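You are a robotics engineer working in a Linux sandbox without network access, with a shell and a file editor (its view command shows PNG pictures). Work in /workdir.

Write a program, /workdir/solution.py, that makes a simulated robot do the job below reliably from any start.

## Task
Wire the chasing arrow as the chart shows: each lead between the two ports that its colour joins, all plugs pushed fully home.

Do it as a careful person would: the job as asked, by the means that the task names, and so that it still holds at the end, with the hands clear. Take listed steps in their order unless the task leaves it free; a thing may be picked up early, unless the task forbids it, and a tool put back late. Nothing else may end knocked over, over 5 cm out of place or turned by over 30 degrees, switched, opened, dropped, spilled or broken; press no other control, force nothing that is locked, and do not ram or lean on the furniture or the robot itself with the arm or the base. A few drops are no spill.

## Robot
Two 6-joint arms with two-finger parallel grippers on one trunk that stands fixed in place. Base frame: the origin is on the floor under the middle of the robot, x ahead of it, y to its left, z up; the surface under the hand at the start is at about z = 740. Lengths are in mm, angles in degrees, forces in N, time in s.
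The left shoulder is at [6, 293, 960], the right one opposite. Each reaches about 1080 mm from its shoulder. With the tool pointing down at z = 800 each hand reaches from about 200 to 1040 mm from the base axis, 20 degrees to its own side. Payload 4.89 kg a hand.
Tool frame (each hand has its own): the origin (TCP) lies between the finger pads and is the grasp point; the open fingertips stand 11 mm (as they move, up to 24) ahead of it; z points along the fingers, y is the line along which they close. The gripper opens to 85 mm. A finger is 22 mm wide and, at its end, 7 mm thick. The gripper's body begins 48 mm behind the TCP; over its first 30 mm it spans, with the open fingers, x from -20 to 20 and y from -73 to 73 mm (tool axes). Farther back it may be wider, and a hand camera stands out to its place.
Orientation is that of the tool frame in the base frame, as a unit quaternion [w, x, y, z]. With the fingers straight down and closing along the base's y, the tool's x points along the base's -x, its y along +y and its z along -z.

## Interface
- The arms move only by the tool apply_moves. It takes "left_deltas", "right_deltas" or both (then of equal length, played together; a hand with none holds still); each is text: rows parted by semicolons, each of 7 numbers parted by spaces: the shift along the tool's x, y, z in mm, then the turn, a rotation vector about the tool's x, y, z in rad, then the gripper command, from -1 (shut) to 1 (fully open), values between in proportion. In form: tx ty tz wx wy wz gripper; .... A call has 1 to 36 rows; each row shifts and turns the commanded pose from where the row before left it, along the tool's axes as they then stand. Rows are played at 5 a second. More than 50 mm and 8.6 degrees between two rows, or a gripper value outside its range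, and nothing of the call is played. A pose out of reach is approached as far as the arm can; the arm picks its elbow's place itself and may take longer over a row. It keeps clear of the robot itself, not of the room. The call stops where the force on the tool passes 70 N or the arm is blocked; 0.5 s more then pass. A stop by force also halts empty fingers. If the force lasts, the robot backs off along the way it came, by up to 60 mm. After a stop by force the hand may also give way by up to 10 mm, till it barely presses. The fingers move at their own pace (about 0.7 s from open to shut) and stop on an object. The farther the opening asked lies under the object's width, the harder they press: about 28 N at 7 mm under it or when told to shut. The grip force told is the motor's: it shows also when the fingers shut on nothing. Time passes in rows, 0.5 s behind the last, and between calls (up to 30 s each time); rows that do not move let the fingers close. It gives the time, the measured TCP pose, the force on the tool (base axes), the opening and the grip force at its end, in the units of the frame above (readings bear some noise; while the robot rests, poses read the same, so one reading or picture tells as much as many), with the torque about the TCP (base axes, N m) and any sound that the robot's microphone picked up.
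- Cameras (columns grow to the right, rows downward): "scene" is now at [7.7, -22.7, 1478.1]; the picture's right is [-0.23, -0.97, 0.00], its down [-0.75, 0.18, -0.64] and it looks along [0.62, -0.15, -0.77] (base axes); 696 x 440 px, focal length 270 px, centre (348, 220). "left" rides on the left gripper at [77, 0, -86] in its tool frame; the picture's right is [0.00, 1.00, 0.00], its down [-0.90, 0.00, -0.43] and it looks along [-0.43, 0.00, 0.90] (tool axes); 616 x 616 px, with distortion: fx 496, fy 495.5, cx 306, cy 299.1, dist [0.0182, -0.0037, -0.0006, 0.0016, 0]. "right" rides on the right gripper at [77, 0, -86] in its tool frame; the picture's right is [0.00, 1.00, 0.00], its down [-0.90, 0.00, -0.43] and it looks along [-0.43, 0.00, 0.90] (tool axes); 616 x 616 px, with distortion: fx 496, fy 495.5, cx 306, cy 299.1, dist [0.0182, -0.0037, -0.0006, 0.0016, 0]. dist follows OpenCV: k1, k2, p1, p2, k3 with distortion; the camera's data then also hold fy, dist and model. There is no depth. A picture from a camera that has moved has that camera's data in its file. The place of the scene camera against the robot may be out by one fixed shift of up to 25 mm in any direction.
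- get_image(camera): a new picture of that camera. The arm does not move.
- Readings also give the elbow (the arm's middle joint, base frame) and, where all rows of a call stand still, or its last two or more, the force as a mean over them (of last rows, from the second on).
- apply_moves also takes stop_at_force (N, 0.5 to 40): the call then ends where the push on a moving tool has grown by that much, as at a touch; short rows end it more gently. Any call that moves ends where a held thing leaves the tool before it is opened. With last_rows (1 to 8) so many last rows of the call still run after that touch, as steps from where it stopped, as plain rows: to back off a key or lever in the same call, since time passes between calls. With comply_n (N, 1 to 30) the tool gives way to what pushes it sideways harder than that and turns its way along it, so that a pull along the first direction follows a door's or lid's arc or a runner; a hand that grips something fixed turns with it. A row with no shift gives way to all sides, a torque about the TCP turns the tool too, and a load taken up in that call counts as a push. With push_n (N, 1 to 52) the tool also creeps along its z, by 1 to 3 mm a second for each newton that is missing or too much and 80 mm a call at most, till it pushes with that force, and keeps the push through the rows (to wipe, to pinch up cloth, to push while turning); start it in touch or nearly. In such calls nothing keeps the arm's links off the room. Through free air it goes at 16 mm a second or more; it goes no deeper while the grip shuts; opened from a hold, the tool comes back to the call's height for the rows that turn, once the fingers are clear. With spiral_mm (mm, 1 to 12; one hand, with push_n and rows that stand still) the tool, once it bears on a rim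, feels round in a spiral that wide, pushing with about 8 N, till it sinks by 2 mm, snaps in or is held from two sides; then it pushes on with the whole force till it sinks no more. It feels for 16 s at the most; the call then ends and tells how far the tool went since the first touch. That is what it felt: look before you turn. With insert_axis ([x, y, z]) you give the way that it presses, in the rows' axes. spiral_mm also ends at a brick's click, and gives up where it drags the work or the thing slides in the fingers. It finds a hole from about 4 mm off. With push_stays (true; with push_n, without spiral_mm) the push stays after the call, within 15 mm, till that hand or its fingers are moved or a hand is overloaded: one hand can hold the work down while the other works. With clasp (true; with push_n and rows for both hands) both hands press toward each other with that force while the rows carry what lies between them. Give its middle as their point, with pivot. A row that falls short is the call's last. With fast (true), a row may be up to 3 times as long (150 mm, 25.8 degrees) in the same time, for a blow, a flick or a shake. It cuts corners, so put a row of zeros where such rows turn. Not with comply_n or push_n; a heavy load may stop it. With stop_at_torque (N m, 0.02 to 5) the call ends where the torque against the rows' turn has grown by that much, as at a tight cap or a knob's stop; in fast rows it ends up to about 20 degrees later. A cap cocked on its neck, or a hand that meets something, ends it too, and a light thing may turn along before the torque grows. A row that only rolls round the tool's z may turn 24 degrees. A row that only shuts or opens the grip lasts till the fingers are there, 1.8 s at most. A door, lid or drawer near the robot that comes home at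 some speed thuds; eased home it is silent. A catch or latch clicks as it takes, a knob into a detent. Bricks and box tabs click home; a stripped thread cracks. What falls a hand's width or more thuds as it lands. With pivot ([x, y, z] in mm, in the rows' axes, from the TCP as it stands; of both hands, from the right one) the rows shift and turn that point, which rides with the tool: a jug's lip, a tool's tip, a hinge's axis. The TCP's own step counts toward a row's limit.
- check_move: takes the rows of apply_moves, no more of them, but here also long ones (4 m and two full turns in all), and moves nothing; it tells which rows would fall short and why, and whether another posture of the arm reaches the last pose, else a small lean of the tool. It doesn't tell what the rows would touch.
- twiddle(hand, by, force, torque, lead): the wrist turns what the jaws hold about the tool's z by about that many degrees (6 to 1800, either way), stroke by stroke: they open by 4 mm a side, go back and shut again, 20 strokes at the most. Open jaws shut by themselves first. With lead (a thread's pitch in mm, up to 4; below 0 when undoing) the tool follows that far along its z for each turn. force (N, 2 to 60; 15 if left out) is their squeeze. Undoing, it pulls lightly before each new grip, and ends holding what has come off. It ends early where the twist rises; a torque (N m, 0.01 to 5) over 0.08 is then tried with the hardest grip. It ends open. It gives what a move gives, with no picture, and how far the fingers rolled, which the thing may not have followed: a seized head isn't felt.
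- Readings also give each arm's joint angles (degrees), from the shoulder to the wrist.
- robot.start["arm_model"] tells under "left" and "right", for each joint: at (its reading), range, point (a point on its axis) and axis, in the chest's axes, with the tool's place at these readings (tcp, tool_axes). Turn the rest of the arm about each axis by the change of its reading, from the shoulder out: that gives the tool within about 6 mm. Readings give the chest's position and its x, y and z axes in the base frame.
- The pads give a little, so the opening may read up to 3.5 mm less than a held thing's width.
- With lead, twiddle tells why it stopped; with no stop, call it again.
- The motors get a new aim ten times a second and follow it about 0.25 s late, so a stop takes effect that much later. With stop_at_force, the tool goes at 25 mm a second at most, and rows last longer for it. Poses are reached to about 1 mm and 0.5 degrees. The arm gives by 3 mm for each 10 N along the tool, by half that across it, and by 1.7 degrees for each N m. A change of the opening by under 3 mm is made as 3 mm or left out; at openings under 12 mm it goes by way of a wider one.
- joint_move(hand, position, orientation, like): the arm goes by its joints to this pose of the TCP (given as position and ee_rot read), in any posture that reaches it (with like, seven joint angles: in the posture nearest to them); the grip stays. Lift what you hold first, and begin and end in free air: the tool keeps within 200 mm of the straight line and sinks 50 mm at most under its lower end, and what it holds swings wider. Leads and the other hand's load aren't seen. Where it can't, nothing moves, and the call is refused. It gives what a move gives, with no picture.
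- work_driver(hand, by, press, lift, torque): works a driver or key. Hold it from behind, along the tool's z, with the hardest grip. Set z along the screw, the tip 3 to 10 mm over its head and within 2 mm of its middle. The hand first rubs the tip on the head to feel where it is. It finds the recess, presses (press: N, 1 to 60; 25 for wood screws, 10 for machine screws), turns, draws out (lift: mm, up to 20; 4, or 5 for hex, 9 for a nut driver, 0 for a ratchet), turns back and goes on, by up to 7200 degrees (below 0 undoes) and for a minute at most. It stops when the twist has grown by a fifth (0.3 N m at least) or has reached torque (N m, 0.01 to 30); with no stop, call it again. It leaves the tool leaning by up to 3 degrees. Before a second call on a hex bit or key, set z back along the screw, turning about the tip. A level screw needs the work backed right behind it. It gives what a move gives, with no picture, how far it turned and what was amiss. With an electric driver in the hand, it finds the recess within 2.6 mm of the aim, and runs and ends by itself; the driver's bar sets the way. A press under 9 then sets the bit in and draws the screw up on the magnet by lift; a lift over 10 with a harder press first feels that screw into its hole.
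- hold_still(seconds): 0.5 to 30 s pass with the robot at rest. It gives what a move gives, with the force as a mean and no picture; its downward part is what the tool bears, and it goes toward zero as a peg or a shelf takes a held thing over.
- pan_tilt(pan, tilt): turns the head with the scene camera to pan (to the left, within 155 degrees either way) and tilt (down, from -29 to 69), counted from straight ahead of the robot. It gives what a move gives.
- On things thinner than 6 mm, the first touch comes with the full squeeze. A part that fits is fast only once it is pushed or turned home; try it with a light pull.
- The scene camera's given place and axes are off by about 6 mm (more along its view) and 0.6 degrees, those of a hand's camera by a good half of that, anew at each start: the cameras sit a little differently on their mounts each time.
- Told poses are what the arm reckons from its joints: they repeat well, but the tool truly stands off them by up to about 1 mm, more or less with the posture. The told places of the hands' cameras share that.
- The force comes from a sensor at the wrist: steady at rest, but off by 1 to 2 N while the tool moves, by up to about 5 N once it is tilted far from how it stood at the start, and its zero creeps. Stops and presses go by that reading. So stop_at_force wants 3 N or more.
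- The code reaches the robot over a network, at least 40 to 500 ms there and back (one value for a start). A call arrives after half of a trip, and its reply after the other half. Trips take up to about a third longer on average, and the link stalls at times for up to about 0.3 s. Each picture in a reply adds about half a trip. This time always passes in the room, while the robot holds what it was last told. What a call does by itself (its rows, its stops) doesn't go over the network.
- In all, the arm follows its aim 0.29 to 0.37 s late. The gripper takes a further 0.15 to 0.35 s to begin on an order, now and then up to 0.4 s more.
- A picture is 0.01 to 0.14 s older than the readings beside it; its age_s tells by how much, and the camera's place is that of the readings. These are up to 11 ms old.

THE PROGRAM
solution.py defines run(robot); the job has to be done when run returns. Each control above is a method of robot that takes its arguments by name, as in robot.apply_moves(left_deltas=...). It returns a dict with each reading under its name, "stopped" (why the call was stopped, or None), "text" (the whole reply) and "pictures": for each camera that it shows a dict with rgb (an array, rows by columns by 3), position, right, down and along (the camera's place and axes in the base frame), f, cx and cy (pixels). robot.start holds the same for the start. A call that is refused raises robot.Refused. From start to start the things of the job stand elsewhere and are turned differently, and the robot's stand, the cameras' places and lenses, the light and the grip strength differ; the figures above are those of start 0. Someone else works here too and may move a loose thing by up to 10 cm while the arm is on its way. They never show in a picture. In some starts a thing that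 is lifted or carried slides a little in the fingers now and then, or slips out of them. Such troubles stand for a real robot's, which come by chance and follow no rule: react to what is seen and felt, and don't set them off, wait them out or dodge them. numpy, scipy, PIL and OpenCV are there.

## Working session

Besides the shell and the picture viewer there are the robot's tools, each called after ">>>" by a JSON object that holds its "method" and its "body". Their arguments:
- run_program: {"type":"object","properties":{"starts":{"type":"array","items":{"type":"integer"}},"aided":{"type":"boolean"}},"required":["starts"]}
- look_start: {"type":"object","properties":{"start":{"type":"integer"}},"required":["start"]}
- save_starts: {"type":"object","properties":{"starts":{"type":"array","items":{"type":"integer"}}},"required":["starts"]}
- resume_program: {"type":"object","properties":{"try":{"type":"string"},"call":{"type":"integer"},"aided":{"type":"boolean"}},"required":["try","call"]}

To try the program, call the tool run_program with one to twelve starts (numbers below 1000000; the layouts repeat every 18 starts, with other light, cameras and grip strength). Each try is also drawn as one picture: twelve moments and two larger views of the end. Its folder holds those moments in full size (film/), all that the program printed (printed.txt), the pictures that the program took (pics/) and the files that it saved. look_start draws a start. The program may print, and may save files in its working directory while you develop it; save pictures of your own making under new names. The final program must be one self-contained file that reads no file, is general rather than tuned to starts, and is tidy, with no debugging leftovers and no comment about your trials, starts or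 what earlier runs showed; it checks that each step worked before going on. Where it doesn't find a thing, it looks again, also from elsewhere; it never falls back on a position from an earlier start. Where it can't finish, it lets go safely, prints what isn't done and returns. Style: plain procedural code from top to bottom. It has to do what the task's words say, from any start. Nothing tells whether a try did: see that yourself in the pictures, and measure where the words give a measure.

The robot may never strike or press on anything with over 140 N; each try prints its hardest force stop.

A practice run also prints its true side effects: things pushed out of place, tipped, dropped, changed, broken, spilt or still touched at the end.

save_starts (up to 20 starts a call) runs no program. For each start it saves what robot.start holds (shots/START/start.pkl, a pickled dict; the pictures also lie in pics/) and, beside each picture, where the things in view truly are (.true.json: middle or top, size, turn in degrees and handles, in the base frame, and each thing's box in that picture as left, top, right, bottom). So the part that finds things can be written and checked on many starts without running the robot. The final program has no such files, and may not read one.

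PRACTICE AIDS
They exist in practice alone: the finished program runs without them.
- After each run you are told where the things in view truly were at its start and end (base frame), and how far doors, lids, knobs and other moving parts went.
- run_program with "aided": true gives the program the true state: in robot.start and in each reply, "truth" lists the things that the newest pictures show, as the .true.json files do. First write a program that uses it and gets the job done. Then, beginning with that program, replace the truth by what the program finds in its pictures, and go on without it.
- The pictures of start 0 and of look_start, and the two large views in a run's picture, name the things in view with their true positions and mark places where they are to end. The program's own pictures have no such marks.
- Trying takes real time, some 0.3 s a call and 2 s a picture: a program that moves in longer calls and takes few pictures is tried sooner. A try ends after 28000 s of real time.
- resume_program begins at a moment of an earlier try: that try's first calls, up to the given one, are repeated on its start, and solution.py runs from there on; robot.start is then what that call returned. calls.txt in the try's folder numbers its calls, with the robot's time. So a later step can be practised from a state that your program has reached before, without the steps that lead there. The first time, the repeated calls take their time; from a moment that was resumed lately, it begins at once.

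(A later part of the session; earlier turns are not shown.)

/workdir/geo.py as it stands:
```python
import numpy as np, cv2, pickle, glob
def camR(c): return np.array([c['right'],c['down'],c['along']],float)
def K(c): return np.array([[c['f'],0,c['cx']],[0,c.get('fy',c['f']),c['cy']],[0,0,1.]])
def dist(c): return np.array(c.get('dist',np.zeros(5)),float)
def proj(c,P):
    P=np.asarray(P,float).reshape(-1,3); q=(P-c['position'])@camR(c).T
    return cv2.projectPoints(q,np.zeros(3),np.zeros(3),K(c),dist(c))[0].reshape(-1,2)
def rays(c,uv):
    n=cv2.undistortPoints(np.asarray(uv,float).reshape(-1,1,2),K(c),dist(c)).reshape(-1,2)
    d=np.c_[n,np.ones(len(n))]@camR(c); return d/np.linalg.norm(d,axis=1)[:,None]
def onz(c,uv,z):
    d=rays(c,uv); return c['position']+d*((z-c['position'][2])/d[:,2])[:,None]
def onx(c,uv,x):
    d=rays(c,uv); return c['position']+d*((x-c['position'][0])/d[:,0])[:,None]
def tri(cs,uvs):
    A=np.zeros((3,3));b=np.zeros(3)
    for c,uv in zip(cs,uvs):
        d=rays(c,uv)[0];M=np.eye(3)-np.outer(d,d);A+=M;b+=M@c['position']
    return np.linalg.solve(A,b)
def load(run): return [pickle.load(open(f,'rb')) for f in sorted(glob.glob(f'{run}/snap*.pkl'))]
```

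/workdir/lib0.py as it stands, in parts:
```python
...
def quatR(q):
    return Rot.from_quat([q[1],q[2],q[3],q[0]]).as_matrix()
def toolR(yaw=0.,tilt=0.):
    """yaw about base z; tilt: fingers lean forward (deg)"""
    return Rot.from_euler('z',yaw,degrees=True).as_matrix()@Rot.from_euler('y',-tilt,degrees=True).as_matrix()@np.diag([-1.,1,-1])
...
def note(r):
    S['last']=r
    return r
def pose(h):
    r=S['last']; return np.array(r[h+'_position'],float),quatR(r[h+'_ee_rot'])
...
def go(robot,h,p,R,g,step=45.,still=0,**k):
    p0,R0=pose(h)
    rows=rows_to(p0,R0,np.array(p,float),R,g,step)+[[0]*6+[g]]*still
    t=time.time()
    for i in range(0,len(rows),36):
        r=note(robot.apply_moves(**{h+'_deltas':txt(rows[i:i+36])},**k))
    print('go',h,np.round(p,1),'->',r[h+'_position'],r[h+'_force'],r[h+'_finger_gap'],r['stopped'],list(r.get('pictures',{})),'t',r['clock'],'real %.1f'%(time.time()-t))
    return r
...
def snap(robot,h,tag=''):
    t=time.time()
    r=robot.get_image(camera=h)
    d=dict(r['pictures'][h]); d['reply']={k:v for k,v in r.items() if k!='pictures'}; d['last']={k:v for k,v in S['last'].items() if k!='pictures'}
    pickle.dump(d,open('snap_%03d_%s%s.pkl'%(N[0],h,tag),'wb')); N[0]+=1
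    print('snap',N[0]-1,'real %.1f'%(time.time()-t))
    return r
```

```bash
cd /workdir; head -32 runs/005_start0/printed.txt | cut -c1-200; python3 -c "
from geo import *
s=load('runs/005_start0')
ims=[cv2.resize(x['rgb'][280:560,160:440,::-1],None,fx=2.2,fy=2.2,interpolation=cv2.INTER_CUBIC) for x in s]
cv2.imwrite('v/a.png',np.hstack([ims[0],ims[1],ims[3]]))
"
```

```text
dict_keys(['stopped', 'text', 'clock', 'left_position', 'left_ee_rot', 'left_force', 'left_wrist_torque', 'left_finger_gap', 'left_gripper_force', 'left_joint angles', 'left_elbow', 'right_position', 
go left [ 723.8 -122.3  785. ] -> [723.6, -121.8, 785.0] [-0.4, -0.2, 1.6] 12.2 None [] t 27.5 real 1.6
snap 0 real 1.4
    green plug [733.0, -121.0, 764.0] -90.0 90
    green plug [744.0, -556.0, 746.0] -173.0 90
go left [ 730.8 -122.3  785. ] -> [731.1, -122.4, 785.0] [0.2, 0.2, 1.1] 12.2 None [] t 29.6 real 1.9
[-0.03, 0.08, 0.0] [] []
go left [ 731.8 -122.3  785. ] -> [731.3, -122.4, 785.0] [-0.4, 0.5, 1.6] 12.2 None [] t 31.3 real 1.3
[-0.07, 0.03, 0.0] [] []
go left [ 732.8 -122.3  785. ] -> [732.8, -122.1, 785.0] [-2.9, -0.1, 1.2] 12.2 None [] t 32.9 real 1.6
[-0.01, 0.1, 0.01] [] []
go left [ 733.8 -122.3  785. ] -> [732.9, -122.4, 785.1] [-3.3, 0.1, 1.8] 12.2 None [] t 34.5 real 1.8
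[0.05, 0.17, 0.05] [] []
go left [ 734.8 -122.3  785. ] -> [733.1, -122.3, 785.3] [-9.1, 1.1, 3.0] 12.2 None [] t 36.1 real 1.3
[0.03, 0.25, 0.05] [] []
go left [ 735.8 -122.3  785. ] -> [733.0, -122.5, 785.1] [-18.7, 4.0, 5.8] 12.2 None [] t 37.8 real 1.3
[0.13, 0.34, 0.16] [] []
go left [ 736.8 -122.3  785. ] -> [733.3, -122.3, 785.3] [-27.3, 5.6, 7.0] 12.2 None [] t 39.4 real 1.5
[0.13, 0.38, 0.19] [] []
go left [ 737.8 -122.3  785. ] -> [737.9, -122.7, 783.2] [-28.3, 3.8, 4.9] 12.2 None [] t 41.0 real 2.0
[0.13, 0.52, 0.12] [] []
go left [ 738.8 -122.3  785. ] -> [738.0, -122.8, 783.3] [-28.7, 3.7, 2.3] 12.2 None [] t 42.6 real 1.2
[0.12, 0.61, 0.12] [] []
go left [ 739.8 -122.3  785. ] -> [738.9, -122.8, 783.5] [-28.8, 1.3, -1.5] 12.2 None [] t 44.2 real 1.4
[0.08, 0.67, 0.04] [] []
go left [ 740.8 -122.3  785. ] -> [740.7, -122.6, 784.7] [-28.5, -0.1, -1.6] 12.2 None [] t 45.8 real 1.6
[-0.04, 0.64, 0.0] [] []
go left [ 741.8 -122.3  785. ] -> [742.4, -122.6, 785.7] [-28.0, -1.0, -1.0] 12.2 None [] t 47.5 real 2.4
[0.0, 0.68, 0.0] [] []
go left [ 742.8 -122.3  785. ] -> [742.6, -122.6, 785.9] [-27.7, -1.1, 1.7] 12.2 None [] t 49.1 real 1.8
[-0.03, 0.68, -0.03] [] []
go left [ 743.8 -122.3  785. ] -> [743.4, -122.5, 786.3] [-29.1, -1.1, 3.2] 12.2 None [] t 50.7 real 1.6
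```

View /workdir/v/a.png

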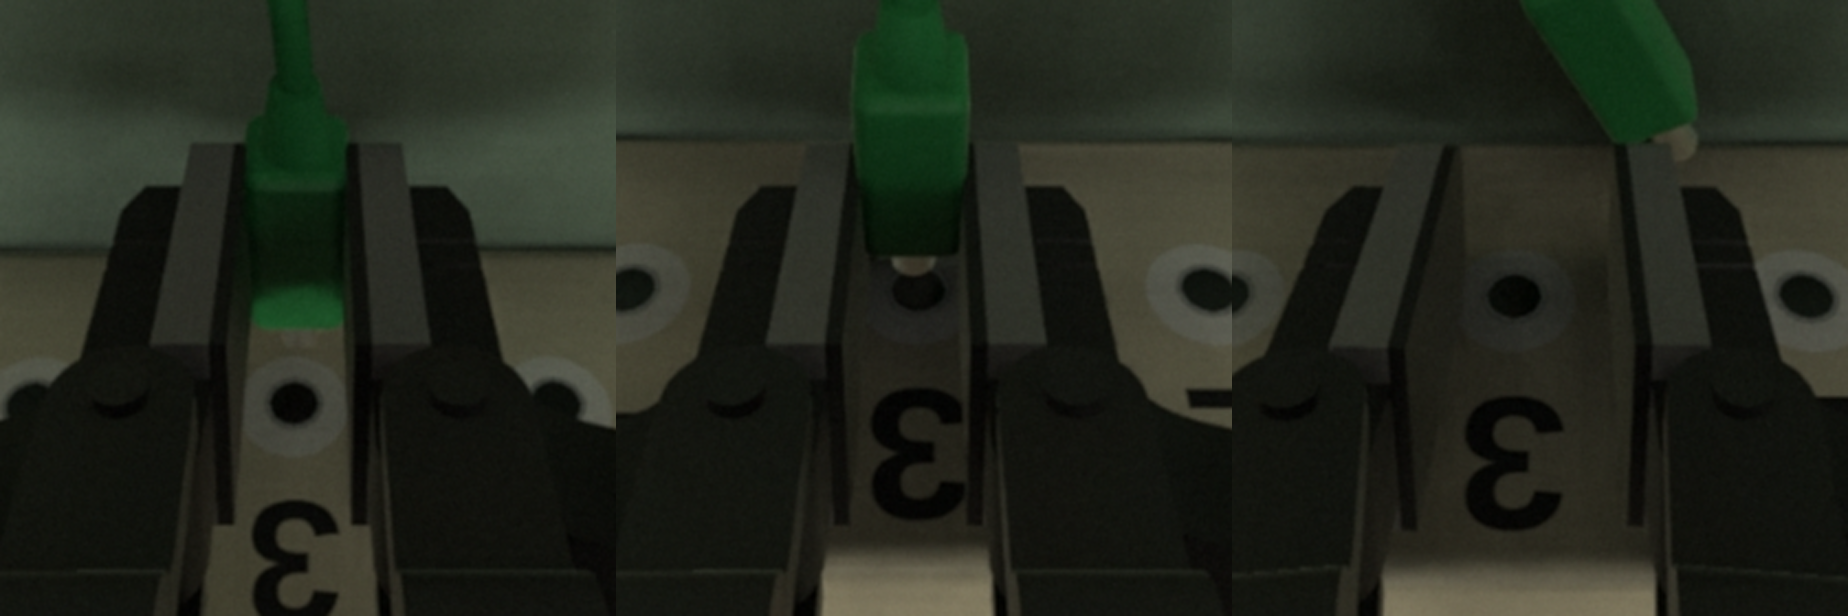

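```bash
cd /workdir; cat lib0.py > solution.py; cat >> solution.py <<'EOF'
def G(mm): return mm/42.5-1
def look(robot,h,P,yaw,tilt,d,v=-0.1):
    R=toolR(yaw,tilt); a=np.array([-0.43,0,0.903]); dn=np.array([-0.903,0,-0.43])
    cam=np.array(P,float)-R@(a+v*dn)*d
    go(robot,h,cam-R@[77,0,-86],R,1,still=1); snap(robot,h)
def run(robot):
    note(robot.start)
    go(robot,'right',[500,-500,1000],toolR(),1)
    for P,yaw,tilt,d in [((765,-60,765),0,0,260),((765,-60,765),0,30,230),((765,-60,765),40,20,230),((765,-60,765),-40,20,230),((765,-60,765),0,45,300),((765,70,765),0,20,230),((765,70,765),30,10,230),((765,-90,765),0,30,150),((765,-220,765),0,25,260)]:
        look(robot,'left',P,yaw,tilt,d)
    go(robot,'left',[620,0,900],toolR(),1)
    look(robot,'left',(627,-3,746),3,-10,140,0.)
    look(robot,'left',(627,-3,746),3,30,140,0.)
    look(robot,'left',(627,-3,746),93,-25,140,0.)
    go(robot,'left',[550,300,1000],toolR(),1)
    for P,yaw,tilt,d in [((765,-400,765),0,0,260),((765,-400,765),0,30,230),((765,-400,765),40,20,230),((765,-400,765),-40,20,230),((765,-400,765),0,45,300),((765,-368,765),0,30,150),((765,-220,765),0,25,260)]:
        look(robot,'right',P,yaw,tilt,d)
EOF
```

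```text
(no output)
```

>>> {"method": "run_program", "body": {"starts": [0], "aided": true}}

```text
start 0: the program ran to its end; ended at 62 s after 41 calls; force stops 0; side effects: none; picture: runs/006_start0/film.png
truly, at the start (base frame, mm): yellow lead middle [474.0, -157.0, 742.0]; yellow plug middle [446.0, 97.0, 746.0], turned 7.0 degrees; yellow plug middle [503.0, -412.0, 746.0], turned -174.0 degrees; blue lead middle [567.0, -188.0, 742.0]; blue plug middle [531.0, 66.0, 746.0], turned 9.0 degrees; blue plug middle [604.0, -441.0, 746.0], turned -172.0 degrees; red lead middle [638.0, -259.0, 742.0]; red plug middle [627.0, -3.0, 746.0], turned 3.0 degrees; red plug middle [651.0, -515.0, 746.0], turned -178.0 degrees; green lead middle [711.0, -305.0, 742.0]; green plug middle [677.0, -51.0, 746.0], turned 7.0 degrees; green plug middle [744.0, -559.0, 746.0], turned -172.0 degrees; black lead middle [546.0, 118.0, 742.0]; black plug middle [611.0, 181.0, 746.0], turned -62.0 degrees; black plug middle [653.0, 101.0, 746.0], turned -62.0 degrees
truly, at the end (base frame, mm): yellow lead middle [474.0, -157.0, 742.0]; yellow plug middle [446.0, 97.0, 746.0], turned 7.0 degrees; yellow plug middle [503.0, -412.0, 746.0], turned -174.0 degrees; blue lead middle [567.0, -188.0, 742.0]; blue plug middle [531.0, 66.0, 746.0], turned 9.0 degrees; blue plug middle [604.0, -441.0, 746.0], turned -172.0 degrees; red lead middle [638.0, -259.0, 742.0]; red plug middle [627.0, -3.0, 746.0], turned 3.0 degrees; red plug middle [651.0, -515.0, 746.0], turned -178.0 degrees; green lead middle [711.0, -305.0, 742.0]; green plug middle [677.0, -51.0, 746.0], turned 7.0 degrees; green plug middle [744.0, -559.0, 746.0], turned -172.0 degrees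; black lead middle [546.0, 118.0, 742.0]; black plug middle [611.0, 181.0, 746.0], turned -62.0 degrees; black plug middle [653.0, 101.0, 746.0], turned -62.0 degrees; wiring chart middle [941.0, 7.0, 873.0], turned -90.0 degrees
 500 -500 1000] -> [499.4, -500.0, 999.6] [0.2, 0.3, 0.5] 85.1 None [] t 1.3 real 0.6
go left [753.7 -60.  925. ] -> [753.7, -59.5, 924.4] [0.6, 0.0, 0.6] 85.1 None [] t 3.9 real 1.0
snap 0 real 1.0
go left [698.2 -60.  878.4] -> [699.0, -60.5, 879.1] [0.1, 0.5, 2.6] 85.1 None [] t 6.4 real 0.8
snap 1 real 1.0
go left [729.7 -89.6 888.3] -> [729.0, -89.7, 888.0] [-0.9, -0.3, 2.9] 85.1 None [] t 9.3 real 1.1
snap 2 real 1.0
go left [729.7 -30.4 888.3] -> [730.0, -30.3, 887.8] [0.6, 0.1, 0.7] 85.1 None [] t 13.2 real 1.4
snap 3 real 1.1
go left [607.5 -60.  887.3] -> [607.5, -60.3, 888.4] [-1.0, 0.0, 3.4] 85.1 None [] t 16.0 real 1.0
snap 4 real 0.8
go left [718.9  70.  888.3] -> [718.9, 70.2, 888.9] [-0.2, -1.1, 1.4] 85.1 None [] t 18.6 real 0.9
snap 5 real 0.9
go left [744.2  58.  894.4] -> [744.7, 58.4, 893.6] [-0.3, -0.4, 1.3] 85.1 None [] t 21.2 real 0.8
snap 6 real 0.9
go left [759.6 -90.  826.4] -> [759.0, -90.7, 827.5] [0.0, 0.1, 2.6] 85.1 None [] t 23.9 real 0.9
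snap 7 real 1.0
go left [ 687.1 -220.   905.2] -> [687.5, -220.3, 905.3] [0.0, 0.2, 1.7] 85.1 None [] t 26.4 real 0.9
snap 8 real 0.9
go left [620   0 900] -> [620.3, -0.2, 899.1] [0.7, 0.2, 0.7] 85.1 None [] t 29.1 real 1.0
go left [650.5  -1.8 782.9] -> [650.3, -1.1, 782.4] [0.8, -0.5, 0.4] 85.1 None [] t 30.9 real 0.9
snap 9 real 0.9
go left [621.3  -3.3 789.4] -> [622.0, -2.8, 790.2] [0.0, 0.2, 3.0] 85.1 None [] t 33.6 real 0.9
snap 10 real 0.9
go left [625.3  29.3 775.5] -> [624.5, 28.9, 775.5] [1.3, 0.3, -0.7] 85.1 None [] t 37.9 real 1.6
snap 11 real 1.1
go left [ 550  300 1000] -> [549.4, 300.5, 1000.1] [0.5, -0.4, 0.7] 85.1 None [] t 41.9 real 1.5
go right [ 753.7 -400.   925. ] -> [753.5, -400.4, 924.7] [-0.3, 0.4, 0.2] 85.1 None [] t 44.5 real 1.1
snap 12 real 1.1
go right [ 698.2 -400.   878.4] -> [698.6, -399.8, 878.5] [0.3, -1.1, 1.0] 85.1 None [] t 47.1 real 0.9
snap 13 real 0.9
go right [ 729.7 -429.6  888.3] -> [729.8, -429.8, 888.0] [0.5, -0.4, -0.1] 85.1 None [] t 50.1 real 1.0
snap 14 real 1.0
go right [ 729.7 -370.4  888.3] -> [730.4, -370.7, 889.0] [-0.4, -0.4, 0.1] 85.1 None [] t 53.7 real 1.4
snap 15 real 0.9
go right [ 607.5 -400.   887.3] -> [606.8, -399.3, 887.1] [0.0, -0.7, 1.2] 85.1 None [] t 56.6 real 1.1
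snap 16 real 1.1
go right [ 759.6 -368.   826.4] -> [759.2, -368.3, 825.6] [-0.6, -0.7, 1.2] 85.1 None [] t 59.0 real 0.9
snap 17 real 0.8
go right [ 687.1 -220.   905.2] -> [687.1, -219.4, 904.7] [-0.2, -0.5, 0.6] 85.1 None [] t 61.7 real 1.0
snap 18 real 1.0
```

```bash
cd /workdir; cat > t_ba.py <<'EOF'
from geo import *
from scipy.optimize import least_squares
from scipy.spatial.transform import Rotation as Rot
from lib0 import quatR
s=load('runs/006_start0')
Y=[144,4,-51,-87,-123,-159,-309,-369,-429,-489]
def patch(c,P,r=12,k=8):
    yy,zz=np.meshgrid(np.arange(-r*k,r*k+1)/k,np.arange(-r*k,r*k+1)/k)
    pts=np.stack([0*yy+P[0],P[1]-yy,P[2]-zz],-1).reshape(-1,3)
    uv=proj(c,pts).astype(np.float32).reshape(yy.shape+(2,))
    return cv2.remap(c['rgb'],uv[...,0],uv[...,1],cv2.INTER_CUBIC),uv
tiles=[]
obs=[]
for i,c in enumerate(s):
    if i in (9,10,11): continue
    for j,y in enumerate(Y):
        P=np.array([765,y,765.]); uv=proj(c,P)[0]
        if not(25<uv[0]<590 and 25<uv[1]<360): continue
        p,m=patch(c,P,14)
        g=cv2.cvtColor(p,cv2.COLOR_RGB2GRAY).astype(np.float32)
        k=8; yy,xx=np.mgrid[-44:45,-44:45]/k; rr=np.hypot(xx,yy)
        T=np.clip((rr-3)*1.5+.5,0,1).astype(np.float32)
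        sc=cv2.matchTemplate(g,T,cv2.TM_CCOEFF_NORMED,mask=(rr<5.5).astype(np.float32))
        _,mx,_,(a,b)=cv2.minMaxLoc(sc)
        if mx<.85: continue
        obs.append((i,j,m[b+44,a+44].astype(float)))
        if i in (7,17,1,13): tiles.append(cv2.drawMarker(p.copy(),(a+44,b+44),(255,0,0),0,6))
print(len(obs),len(tiles))
tiles=tiles[:12]
cv2.imwrite('v/a.png',cv2.resize(np.vstack([np.hstack(tiles[:6]),np.hstack(tiles[6:12])]),None,fx=1.3,fy=1.3)[:,:,::-1])
for h,rng in (('left',range(9)),('right',range(12,19))):
  for usef in (0,1):
    o=[x for x in obs if x[0] in rng]; js=sorted({x[1] for x in o if sum(y[1]==x[1] for y in o)>1}); o=[x for x in o if x[1] in js]
    def cam(c,x):
        R=camR(c).T; d=dict(c); d['position']=c['position']+R@x[:3]; R2=R@Rot.from_rotvec(np.radians(x[3:6])).as_matrix()
        d['right'],d['down'],d['along']=R2.T; d['f']=c['f']+x[6]*usef; d['fy']=c['fy']+x[6]*usef; return d
    def res(x):
        return np.concatenate([proj(cam(s[i],x),x[7+3*js.index(j):10+3*js.index(j)])[0]-uv for i,j,uv in o]+[x[6:7]*1e-3])
    x0=np.r_[np.zeros(7),np.ravel([[765,Y[j],765] for j in js])]
    r=least_squares(res,x0); print(h,r.x[:7].round(2),'rms',np.sqrt(np.mean(r.fun**2)).round(3)); print(r.x[7:].reshape(-1,3).round(2))
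    if not usef: np.save('v/cal_%s.npy'%h,r.x[:6])
    c=s[rng[0]]; R=quatR(c['last'][h+'_ee_rot']); print((R.T@(c['position']-c['last'][h+'_position'])).round(2),(camR(c)@R).round(4))
EOF
python3 t_ba.py; python3 -c "
from geo import *
s=load('runs/006_start0')
cv2.imwrite('v/b.png',np.hstack([x['rgb'][:,:,::-1] for x in s[9:12]]))
"
```

```text
60 16
left [ 2.44  1.2  -0.02 -0.21  0.35 -0.16 -0.  ] rms 0.193
[[ 762.94  144.87  767.66]
 [ 763.25    4.98  767.16]
 [ 763.24  -50.02  767.12]
 [ 763.02  -86.04  767.23]
 [ 762.98 -122.04  767.28]
 [ 763.02 -158.02  767.27]]
[ 7.677e+01  2.000e-02 -8.625e+01] [[ 5.000e-04  1.000e+00  9.000e-04]
 [-9.030e-01  8.000e-04 -4.295e-01]
 [-4.295e-01 -5.000e-04  9.030e-01]]
left [ 2.44  1.19  0.02 -0.21  0.35 -0.16 -0.09] rms 0.193
[[ 762.94  144.87  767.65]
 [ 763.25    4.98  767.16]
 [ 763.24  -50.02  767.11]
 [ 763.02  -86.04  767.22]
 [ 762.98 -122.04  767.28]
 [ 763.02 -158.01  767.27]]
[ 7.677e+01  2.000e-02 -8.625e+01] [[ 5.000e-04  1.000e+00  9.000e-04]
 [-9.030e-01  8.000e-04 -4.295e-01]
 [-4.295e-01 -5.000e-04  9.030e-01]]
right [ 3.62  1.37 -7.47 -0.1   0.06  0.19 -0.  ] rms 0.111
[[ 763.9  -304.3   767.98]
 [ 764.1  -364.29  767.9 ]
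 [ 764.28 -424.35  767.87]
 [ 764.31 -484.49  767.83]]
[ 76.87  -0.45 -86.45] [[ 1.000e-04  1.000e+00 -1.200e-03]
 [-9.027e-01 -4.000e-04 -4.302e-01]
 [-4.302e-01  1.200e-03  9.027e-01]]
right [ 3.61  1.4  -7.61 -0.09  0.06  0.19  0.37] rms 0.11
[[ 763.91 -304.3   767.98]
 [ 764.11 -364.3   767.91]
 [ 764.27 -424.35  767.89]
 [ 764.32 -484.48  767.83]]
[ 76.87  -0.45 -86.45] [[ 1.000e-04  1.000e+00 -1.200e-03]
 [-9.027e-01 -4.000e-04 -4.302e-01]
 [-4.302e-01  1.200e-03  9.027e-01]]
```

View /workdir/v/a.png

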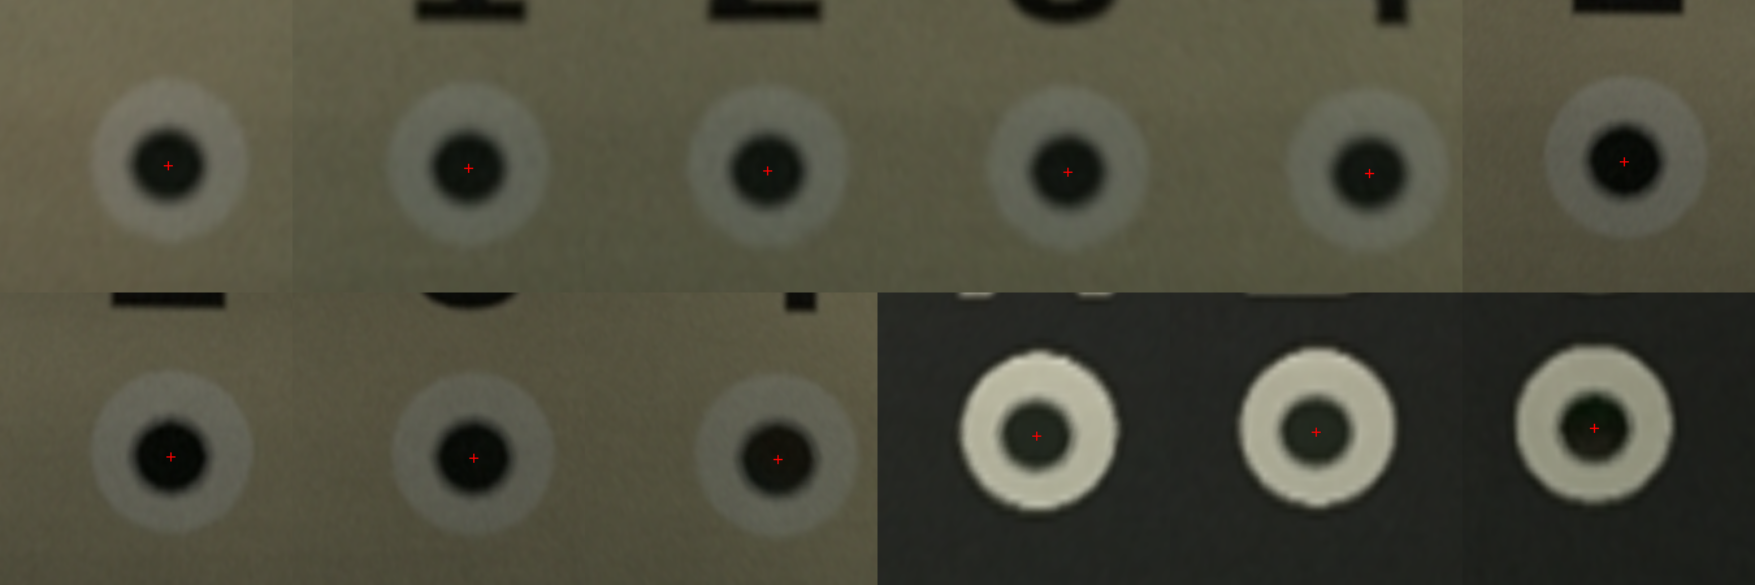

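View /workdir/v/b.png

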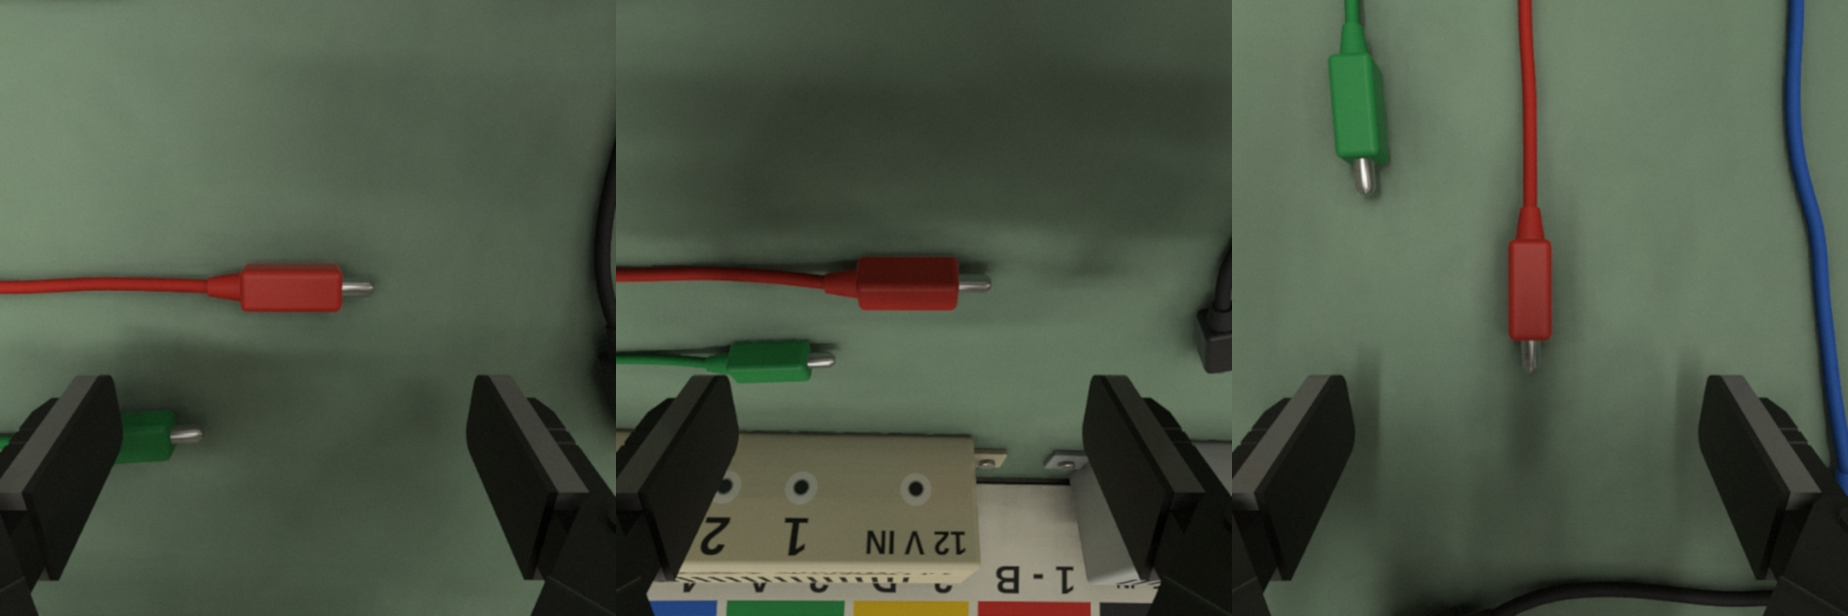

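```bash
cd /workdir; cat >> geo.py <<'EOF'
from scipy.spatial.transform import Rotation as Rot
def calcam(c,x):
    R=camR(c).T; d=dict(c); d['position']=c['position']+R@x[:3]; R2=R@Rot.from_rotvec(np.radians(x[3:6])).as_matrix()
    d['right'],d['down'],d['along']=R2.T; return d
EOF
python3 -c "
from geo import *
s=load('runs/006_start0'); x=np.load('v/cal_left.npy')
c=calcam(s[11],x)
for uv,z in [((298,372),746),((298,339),751),((298,240),751),((298,207),748),((277,290),751),((319,290),751),((289,350),746),((307,350),746),((290,208),746),((306,208),746),((290,100),742),((303,100),742)]: print(uv,onz(c,uv,z).round(1))
c=calcam(s[9],x)
for uv,z in [((374,288),746),((342,288),751),((241,288),751),((208,288),748)]: print(uv,onz(c,uv,z).round(1))
"
cat lib0.py > solution.py; cat >> solution.py <<'EOF'
def G(mm): return mm/42.5-1
def tr(robot,h):
    r=snap(robot,h)
    for t in r.get('truth',[]):
        if 'green plug' in t['name'] and t['centre'][1]>-300: print('   ',t['name'],t['centre'],t['yaw'],t['tilt'])
def run(robot):
    note(robot.hold_still(seconds=0.5))
    h='left'
    R=toolR(0,15)
    p=np.array([723.8,-122.1,788.8])
    go(robot,h,p,R,-1,still=2); tr(robot,h)
    for x in np.arange(8,24,1.):
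        r=go(robot,h,p+[x,0,0],R,-1,still=2); print(r['left_wrist_torque'],[k for k in r if 'sound' in k], [l for l in r['text'].split('\n') if 'sound' in l or 'click' in l])
        if r['left_force'][0]<-22: break
    tr(robot,h)
    p,_=pose(h)
    note(robot.apply_moves(left_deltas='2 0 0 0 0 0 -1'));tr(robot,h)
    p,_=pose(h)
    go(robot,h,p,R,G(22),still=4);tr(robot,h)
    go(robot,h,p+[-10,0,30],R,G(22));tr(robot,h)
    go(robot,h,p+[-10,0,40],R,G(70));tr(robot,h)
    go(robot,h,p+[0,0,30],toolR(0,0),G(70));tr(robot,h)
EOF
```

```text
(298, 372) [[623.8  19.5 746. ]]
(298, 339) [[624.2   9.7 751. ]]
(298, 240) [[625.6 -17.2 751. ]]
(298, 207) [[626.1 -26.6 748. ]]
(277, 290) [[630.6  -3.3 751. ]]
(319, 290) [[619.2  -3.9 751. ]]
(289, 350) [[626.6  13.5 746. ]]
(307, 350) [[621.6  13.2 746. ]]
(290, 208) [[628.4 -26.5 746. ]]
(306, 208) [[623.9 -26.8 746. ]]
(290, 100) [[630.2 -58.1 742. ]]
(303, 100) [[626.4 -58.3 742. ]]
(374, 288) [[624.   20.2 746. ]]
(342, 288) [[623.3  10.7 751. ]]
(241, 288) [[624.9 -16.6 751. ]]
(208, 288) [[626.2 -26.  748. ]]
```

>>> {"method": "resume_program", "body": {"try": "runs/004_start0", "call": 14, "aided": true}}

```text
start 0: the program ran to its end; ended at 62 s after 28 calls; force stops 0; side effects: none; picture: runs/007_start0/film.png
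truly, at the start (base frame, mm): yellow lead middle [474.0, -157.0, 742.0]; yellow plug middle [446.0, 97.0, 746.0], turned 7.0 degrees; yellow plug middle [503.0, -412.0, 746.0], turned -174.0 degrees; blue lead middle [567.0, -188.0, 742.0]; blue plug middle [531.0, 66.0, 746.0], turned 9.0 degrees; blue plug middle [604.0, -441.0, 746.0], turned -172.0 degrees; red lead middle [638.0, -259.0, 742.0]; red plug middle [627.0, -3.0, 746.0], turned 3.0 degrees; red plug middle [651.0, -515.0, 746.0], turned -178.0 degrees; green lead middle [711.0, -305.0, 742.0]; green plug middle [677.0, -51.0, 746.0], turned 7.0 degrees; green plug middle [744.0, -559.0, 746.0], turned -172.0 degrees; black lead middle [546.0, 118.0, 742.0]; black plug middle [611.0, 181.0, 746.0], turned -62.0 degrees; black plug middle [653.0, 101.0, 746.0], turned -62.0 degrees
truly, at the end (base frame, mm): yellow lead middle [474.0, -157.0, 742.0]; yellow plug middle [446.0, 97.0, 746.0], turned 7.0 degrees; yellow plug middle [503.0, -412.0, 746.0], turned -174.0 degrees; blue lead middle [567.0, -188.0, 742.0]; blue plug middle [531.0, 66.0, 746.0], turned 9.0 degrees; blue plug middle [604.0, -441.0, 746.0], turned -172.0 degrees; red lead middle [638.0, -259.0, 742.0]; red plug middle [627.0, -3.0, 746.0], turned 3.0 degrees; red plug middle [651.0, -515.0, 746.0], turned -178.0 degrees; green lead middle [693.0, -312.0, 747.0]; green plug middle [751.0, -122.0, 768.0], turned -90.0 degrees; green plug middle [744.0, -556.0, 746.0], turned -172.0 degrees; black lead middle [546.0, 118.0, 742.0]; black plug middle [653.0, 101.0, 746.0], turned -62.0 degrees; wiring chart middle [941.0, 7.0, 873.0], turned -90.0 degrees
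]
go left [ 732.8 -122.1  788.8] -> [732.7, -122.2, 789.0] [-2.1, -0.8, 4.0] 12.2 None [] t 31.3 real 1.2
[-0.24, 0.21, -0.12] [] []
go left [ 733.8 -122.1  788.8] -> [733.0, -122.3, 788.8] [-2.6, -2.3, 2.7] 12.2 None [] t 32.9 real 1.1
[-0.05, 0.16, -0.04] [] []
go left [ 734.8 -122.1  788.8] -> [734.1, -122.5, 788.8] [-2.9, -1.7, 1.4] 12.2 None [] t 34.5 real 1.3
[-0.08, 0.2, -0.03] [] []
go left [ 735.8 -122.1  788.8] -> [735.5, -122.2, 789.2] [-4.8, -4.0, 2.5] 12.2 None [] t 36.1 real 1.3
[-0.08, 0.28, -0.1] [] []
go left [ 736.8 -122.1  788.8] -> [736.3, -122.4, 789.2] [-6.9, -2.8, 3.5] 12.2 None [] t 37.8 real 1.3
[-0.05, 0.17, -0.07] [] []
go left [ 737.8 -122.1  788.8] -> [736.7, -122.4, 789.2] [-9.0, -1.9, 4.0] 12.2 None [] t 39.4 real 1.1
[-0.11, 0.13, -0.08] [] []
go left [ 738.8 -122.1  788.8] -> [738.1, -122.4, 789.1] [-12.6, -2.9, 5.8] 12.2 None [] t 41.0 real 1.3
[-0.03, 0.19, -0.07] [] []
go left [ 739.8 -122.1  788.8] -> [738.6, -122.5, 789.1] [-15.7, -4.1, 6.4] 12.2 None [] t 42.6 real 1.1
[-0.08, 0.22, -0.11] [] []
go left [ 740.8 -122.1  788.8] -> [742.1, -122.4, 788.8] [-11.6, -4.6, 6.1] 12.2 None [] t 44.2 real 1.3
[-0.09, 0.25, -0.13] [] []
go left [ 741.8 -122.1  788.8] -> [742.3, -122.3, 788.9] [-10.7, -5.5, 6.0] 12.2 None [] t 45.8 real 1.2
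[-0.15, 0.12, -0.18] [] []
go left [ 742.8 -122.1  788.8] -> [742.3, -122.3, 788.9] [-10.5, -5.8, 6.2] 12.2 None [] t 47.5 real 1.3
[-0.12, 0.14, -0.18] [] []
go left [ 743.8 -122.1  788.8] -> [742.4, -122.4, 789.0] [-16.7, -5.8, 7.0] 12.2 None [] t 49.1 real 1.2
[-0.25, 0.3, -0.19] [] []
go left [ 744.8 -122.1  788.8] -> [742.5, -122.3, 789.1] [-22.9, -5.1, 8.3] 12.2 None [] t 50.7 real 1.4
[-0.11, 0.22, -0.14] [] []
snap 1 real 1.0
    green plug [751.0, -122.0, 768.0] -90.0 90
snap 2 real 0.9
    green plug [751.0, -122.0, 768.0] -90.0 90
go left [ 742.4 -122.3  789. ] -> [747.1, -118.6, 787.0] [-5.5, 0.6, 4.8] 22.1 None [] t 55.7 real 1.9
snap 3 real 0.8
    green plug [751.0, -122.0, 768.0] -90.0 90
go left [ 732.4 -122.3  819. ] -> [733.3, -122.1, 818.1] [-0.8, 0.2, 1.4] 22.1 None [] t 57.5 real 0.6
snap 4 real 0.7
    green plug [751.0, -122.0, 768.0] -90.0 90
go left [ 732.4 -122.3  829. ] -> [732.7, -122.6, 829.0] [-0.3, -0.2, 1.7] 70.4 None [] t 59.9 real 0.8
snap 5 real 0.7
    green plug [751.0, -122.0, 768.0] -90.0 90
go left [ 742.4 -122.3  819. ] -> [742.0, -122.9, 818.4] [0.7, -0.2, 0.5] 70.4 None [] t 61.8 real 0.6
snap 6 real 0.9
    green plug [751.0, -122.0, 768.0] -90.0 90
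```

```bash
cd /workdir; python3 -c "
from geo import *
s=load('runs/006_start0')
ims=[x['rgb'][:,:,::-1] for x in s]
cv2.imwrite('v/b.png',np.vstack([np.hstack([ims[0],ims[4],ims[6]]),np.hstack([ims[12],ims[14],ims[16]])]))
"
```

```text
(no output)
```

View /workdir/v/b.png

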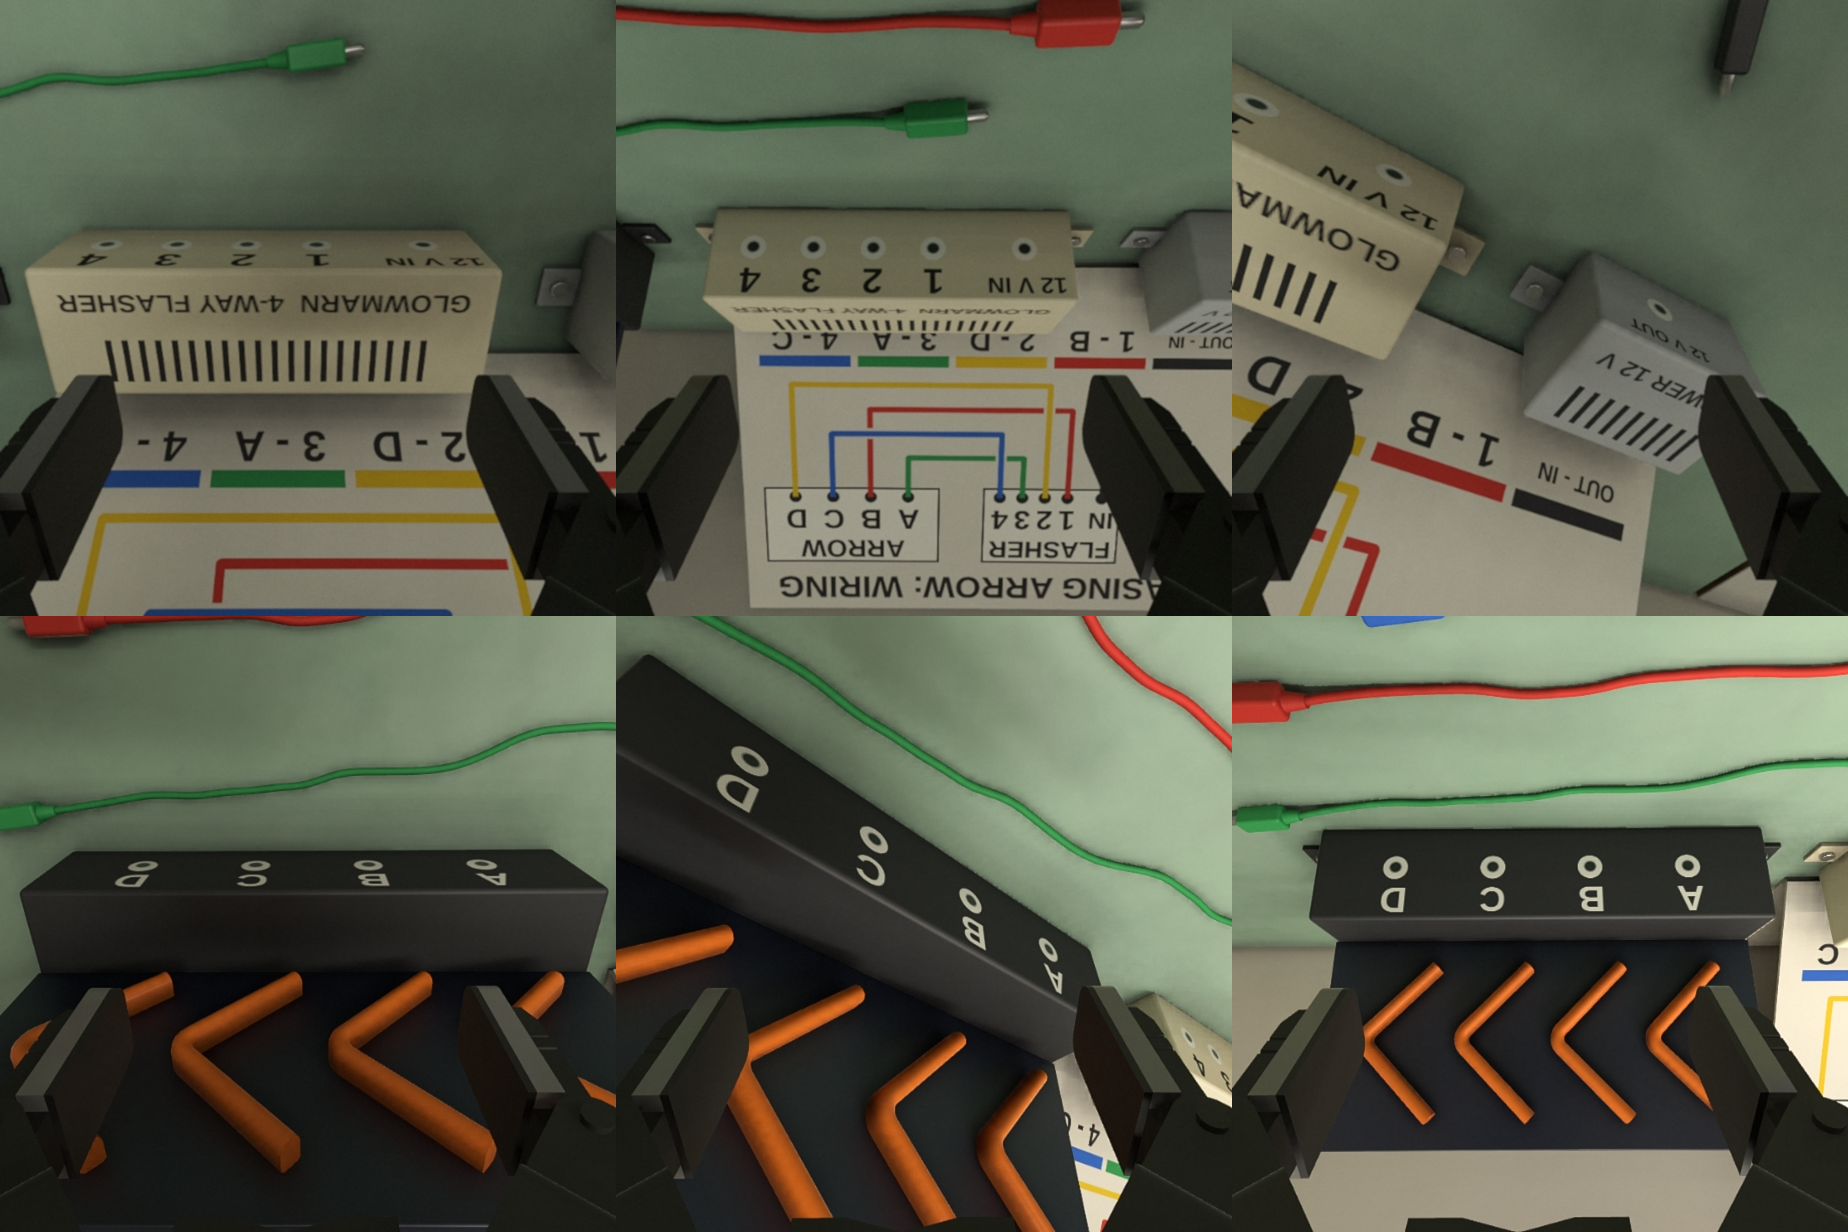

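```bash
cd /workdir; python3 -c "
from geo import *
s=load('runs/006_start0'); xl=np.load('v/cal_left.npy'); xr=np.load('v/cal_right.npy')
L=lambda i:calcam(s[i],xl); R=lambda i:calcam(s[i],xr)
print('fl top front R',tri([L(0),L(4)],[(26,270),(704-616,298)]).round(1))
print('fl top front L',tri([L(0),L(4)],[(502,269),(1077-616,301)]).round(1))
print('fl top back R',tri([L(0),L(4)],[(53,393),(737-616,331)]).round(1))
print('pw bottom',onx(L(6),[(1592-1232,253)],764.5).round(1),onx(L(6),[(1603-1232,298)],764.5).round(1),onz(L(6),[(1524-1232,410),(1682-1232,472)],800).round(1))
print('ar top front',tri([R(12),R(16)],[(21,893-616),(1310-1232,916-616)]).round(1),tri([R(12),R(16)],[(608,891-616),(1775-1232,916-616)]).round(1))
print('ar sign base',tri([R(12),R(16)],[(42,973-616),(1337-1232,942-616)]).round(1))
print('chev',tri([R(12),R(16)],[(182,1048-616),(1462-1232,1041-616)]).round(1),tri([R(12),R(16)],[(290,1156-616),(1529-1232,1118-616)]).round(1),tri([R(12),R(16)],[(297,983-616),(1529-1232,968-616)]).round(1))
print('sign top',tri([R(12),R(16)],[(300,1224-616),(1535-1232,1150-616)]).round(1), onx(R(16),[(1318-1232,1150-616)],815).round(1))
print('chart yellow corner',tri([L(0),L(4)],[(102,518),(792-616,384)]).round(1),'red corner',tri([L(0),L(4)],[(221,564),(870-616,410)]).round(1),'green bar',tri([L(0),L(4)],[(211,488),(858-616,367)]).round(1))
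import json
for k in (1,2,7): print([t for t in json.load(open(f'shots/{k}/pics/000_scene.true.json'))['things'] if 'chart' in t['name']])
"

```

```text
fl top front R [ 764.6 -183.1  800.1]
fl top front L [763.5  33.6 800.7]
fl top back R [ 832.9 -186.6  800.1]
pw bottom [[764.5 108.  742.2]] [[764.5 109.7 781.2]] [[829.9 105.3 800. ]
 [830.2 205.2 800. ]]
ar top front [ 767.5 -533.7  798.8] [ 766.5 -254.8  800.4]
ar sign base [ 810.2 -532.6  802.5]
chev [ 801.9 -444.2  869.6] [ 805.5 -402.2  914. ] [ 803.1 -401.9  823.1]
sign top [ 809.9 -398.8  931.8] [[ 815.  -529.5  931.7]]
chart yellow corner [ 891.1 -160.2  827.8] red corner [901.2 -97.3 846.6] green bar [ 884.  -106.4  815. ]
[{'name': 'wiring chart', 'centre': [949.0, 140.0, 873.0], 'size': [420.0, 193.0, 265.0], 'yaw': -90.0, 'tilt': 0, 'foot_top_z': [740.0, 1005.0], 'box': [187, 72, 316, 176]}]
[{'name': 'wiring chart', 'centre': [889.0, 0.0, 873.0], 'size': [420.0, 193.0, 265.0], 'yaw': -90.0, 'tilt': 0, 'foot_top_z': [740.0, 1005.0], 'box': [257, 103, 368, 192]}]
[{'name': 'wiring chart', 'centre': [997.0, 94.0, 873.0], 'size': [420.0, 193.0, 265.0], 'yaw': -91.0, 'tilt': 0, 'foot_top_z': [740.0, 1005.0], 'box': [245, 85, 363, 179]}]
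```

>>> {"method": "save_starts", "body": {"starts": [18,19,20,21,22,23,24,25,26,27,28,29,30,31,32,33,34,35,36,37]}}

```text
shots/18: start.pkl, pics/000_scene.true.json, pics/000_right.true.json, pics/000_left.true.json
shots/19: start.pkl, pics/000_scene.true.json, pics/000_right.true.json, pics/000_left.true.json
shots/20: start.pkl, pics/000_scene.true.json, pics/000_right.true.json, pics/000_left.true.json
shots/21: start.pkl, pics/000_scene.true.json, pics/000_right.true.json, pics/000_left.true.json
shots/22: start.pkl, pics/000_scene.true.json, pics/000_right.true.json, pics/000_left.true.json
shots/23: start.pkl, pics/000_scene.true.json, pics/000_right.true.json, pics/000_left.true.json
shots/24: start.pkl, pics/000_scene.true.json, pics/000_right.true.json, pics/000_left.true.json
shots/25: start.pkl, pics/000_scene.true.json, pics/000_right.true.json, pics/000_left.true.json
shots/26: start.pkl, pics/000_scene.true.json, pics/000_right.true.json, pics/000_left.true.json
shots/27: start.pkl, pics/000_scene.true.json, pics/000_right.true.json, pics/000_left.true.json
shots/28: start.pkl, pics/000_scene.true.json, pics/000_right.true.json, pics/000_left.true.json
shots/29: start.pkl, pics/000_scene.true.json, pics/000_right.true.json, pics/000_left.true.json
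shots/30: start.pkl, pics/000_scene.true.json, pics/000_right.true.json, pics/000_left.true.json
shots/31: start.pkl, pics/000_scene.true.json, pics/000_right.true.json, pics/000_left.true.json
shots/32: start.pkl, pics/000_scene.true.json, pics/000_right.true.json, pics/000_left.true.json
shots/33: start.pkl, pics/000_scene.true.json, pics/000_right.true.json, pics/000_left.true.json
shots/34: start.pkl, pics/000_scene.true.json, pics/000_right.true.json, pics/000_left.true.json
shots/35: start.pkl, pics/000_scene.true.json, pics/000_right.true.json, pics/000_left.true.json
shots/36: start.pkl, pics/000_scene.true.json, pics/000_right.true.json, pics/000_left.true.json
shots/37: start.pkl, pics/000_scene.true.json, pics/000_right.true.json, pics/000_left.true.json
```

>>> {"method": "save_starts", "body": {"starts": [38,39,40,41,42,43,44,45,46,47,48,49,50,51,52,53,54,55,56,57]}}

```text
shots/38: start.pkl, pics/000_scene.true.json, pics/000_right.true.json, pics/000_left.true.json
shots/39: start.pkl, pics/000_scene.true.json, pics/000_right.true.json, pics/000_left.true.json
shots/40: start.pkl, pics/000_scene.true.json, pics/000_right.true.json, pics/000_left.true.json
shots/41: start.pkl, pics/000_scene.true.json, pics/000_right.true.json, pics/000_left.true.json
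shots/42: start.pkl, pics/000_scene.true.json, pics/000_right.true.json, pics/000_left.true.json
shots/43: start.pkl, pics/000_scene.true.json, pics/000_right.true.json, pics/000_left.true.json
shots/44: start.pkl, pics/000_scene.true.json, pics/000_right.true.json, pics/000_left.true.json
shots/45: start.pkl, pics/000_scene.true.json, pics/000_right.true.json, pics/000_left.true.json
shots/46: start.pkl, pics/000_scene.true.json, pics/000_right.true.json, pics/000_left.true.json
shots/47: start.pkl, pics/000_scene.true.json, pics/000_right.true.json, pics/000_left.true.json
shots/48: start.pkl, pics/000_scene.true.json, pics/000_right.true.json, pics/000_left.true.json
shots/49: start.pkl, pics/000_scene.true.json, pics/000_right.true.json, pics/000_left.true.json
shots/50: start.pkl, pics/000_scene.true.json, pics/000_right.true.json, pics/000_left.true.json
shots/51: start.pkl, pics/000_scene.true.json, pics/000_right.true.json, pics/000_left.true.json
shots/52: start.pkl, pics/000_scene.true.json, pics/000_right.true.json, pics/000_left.true.json
shots/53: start.pkl, pics/000_scene.true.json, pics/000_right.true.json, pics/000_left.true.json
shots/54: start.pkl, pics/000_scene.true.json, pics/000_right.true.json, pics/000_left.true.json
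shots/55: start.pkl, pics/000_scene.true.json, pics/000_right.true.json, pics/000_left.true.json
shots/56: start.pkl, pics/000_scene.true.json, pics/000_right.true.json, pics/000_left.true.json
shots/57: start.pkl, pics/000_scene.true.json, pics/000_right.true.json, pics/000_left.true.json
```

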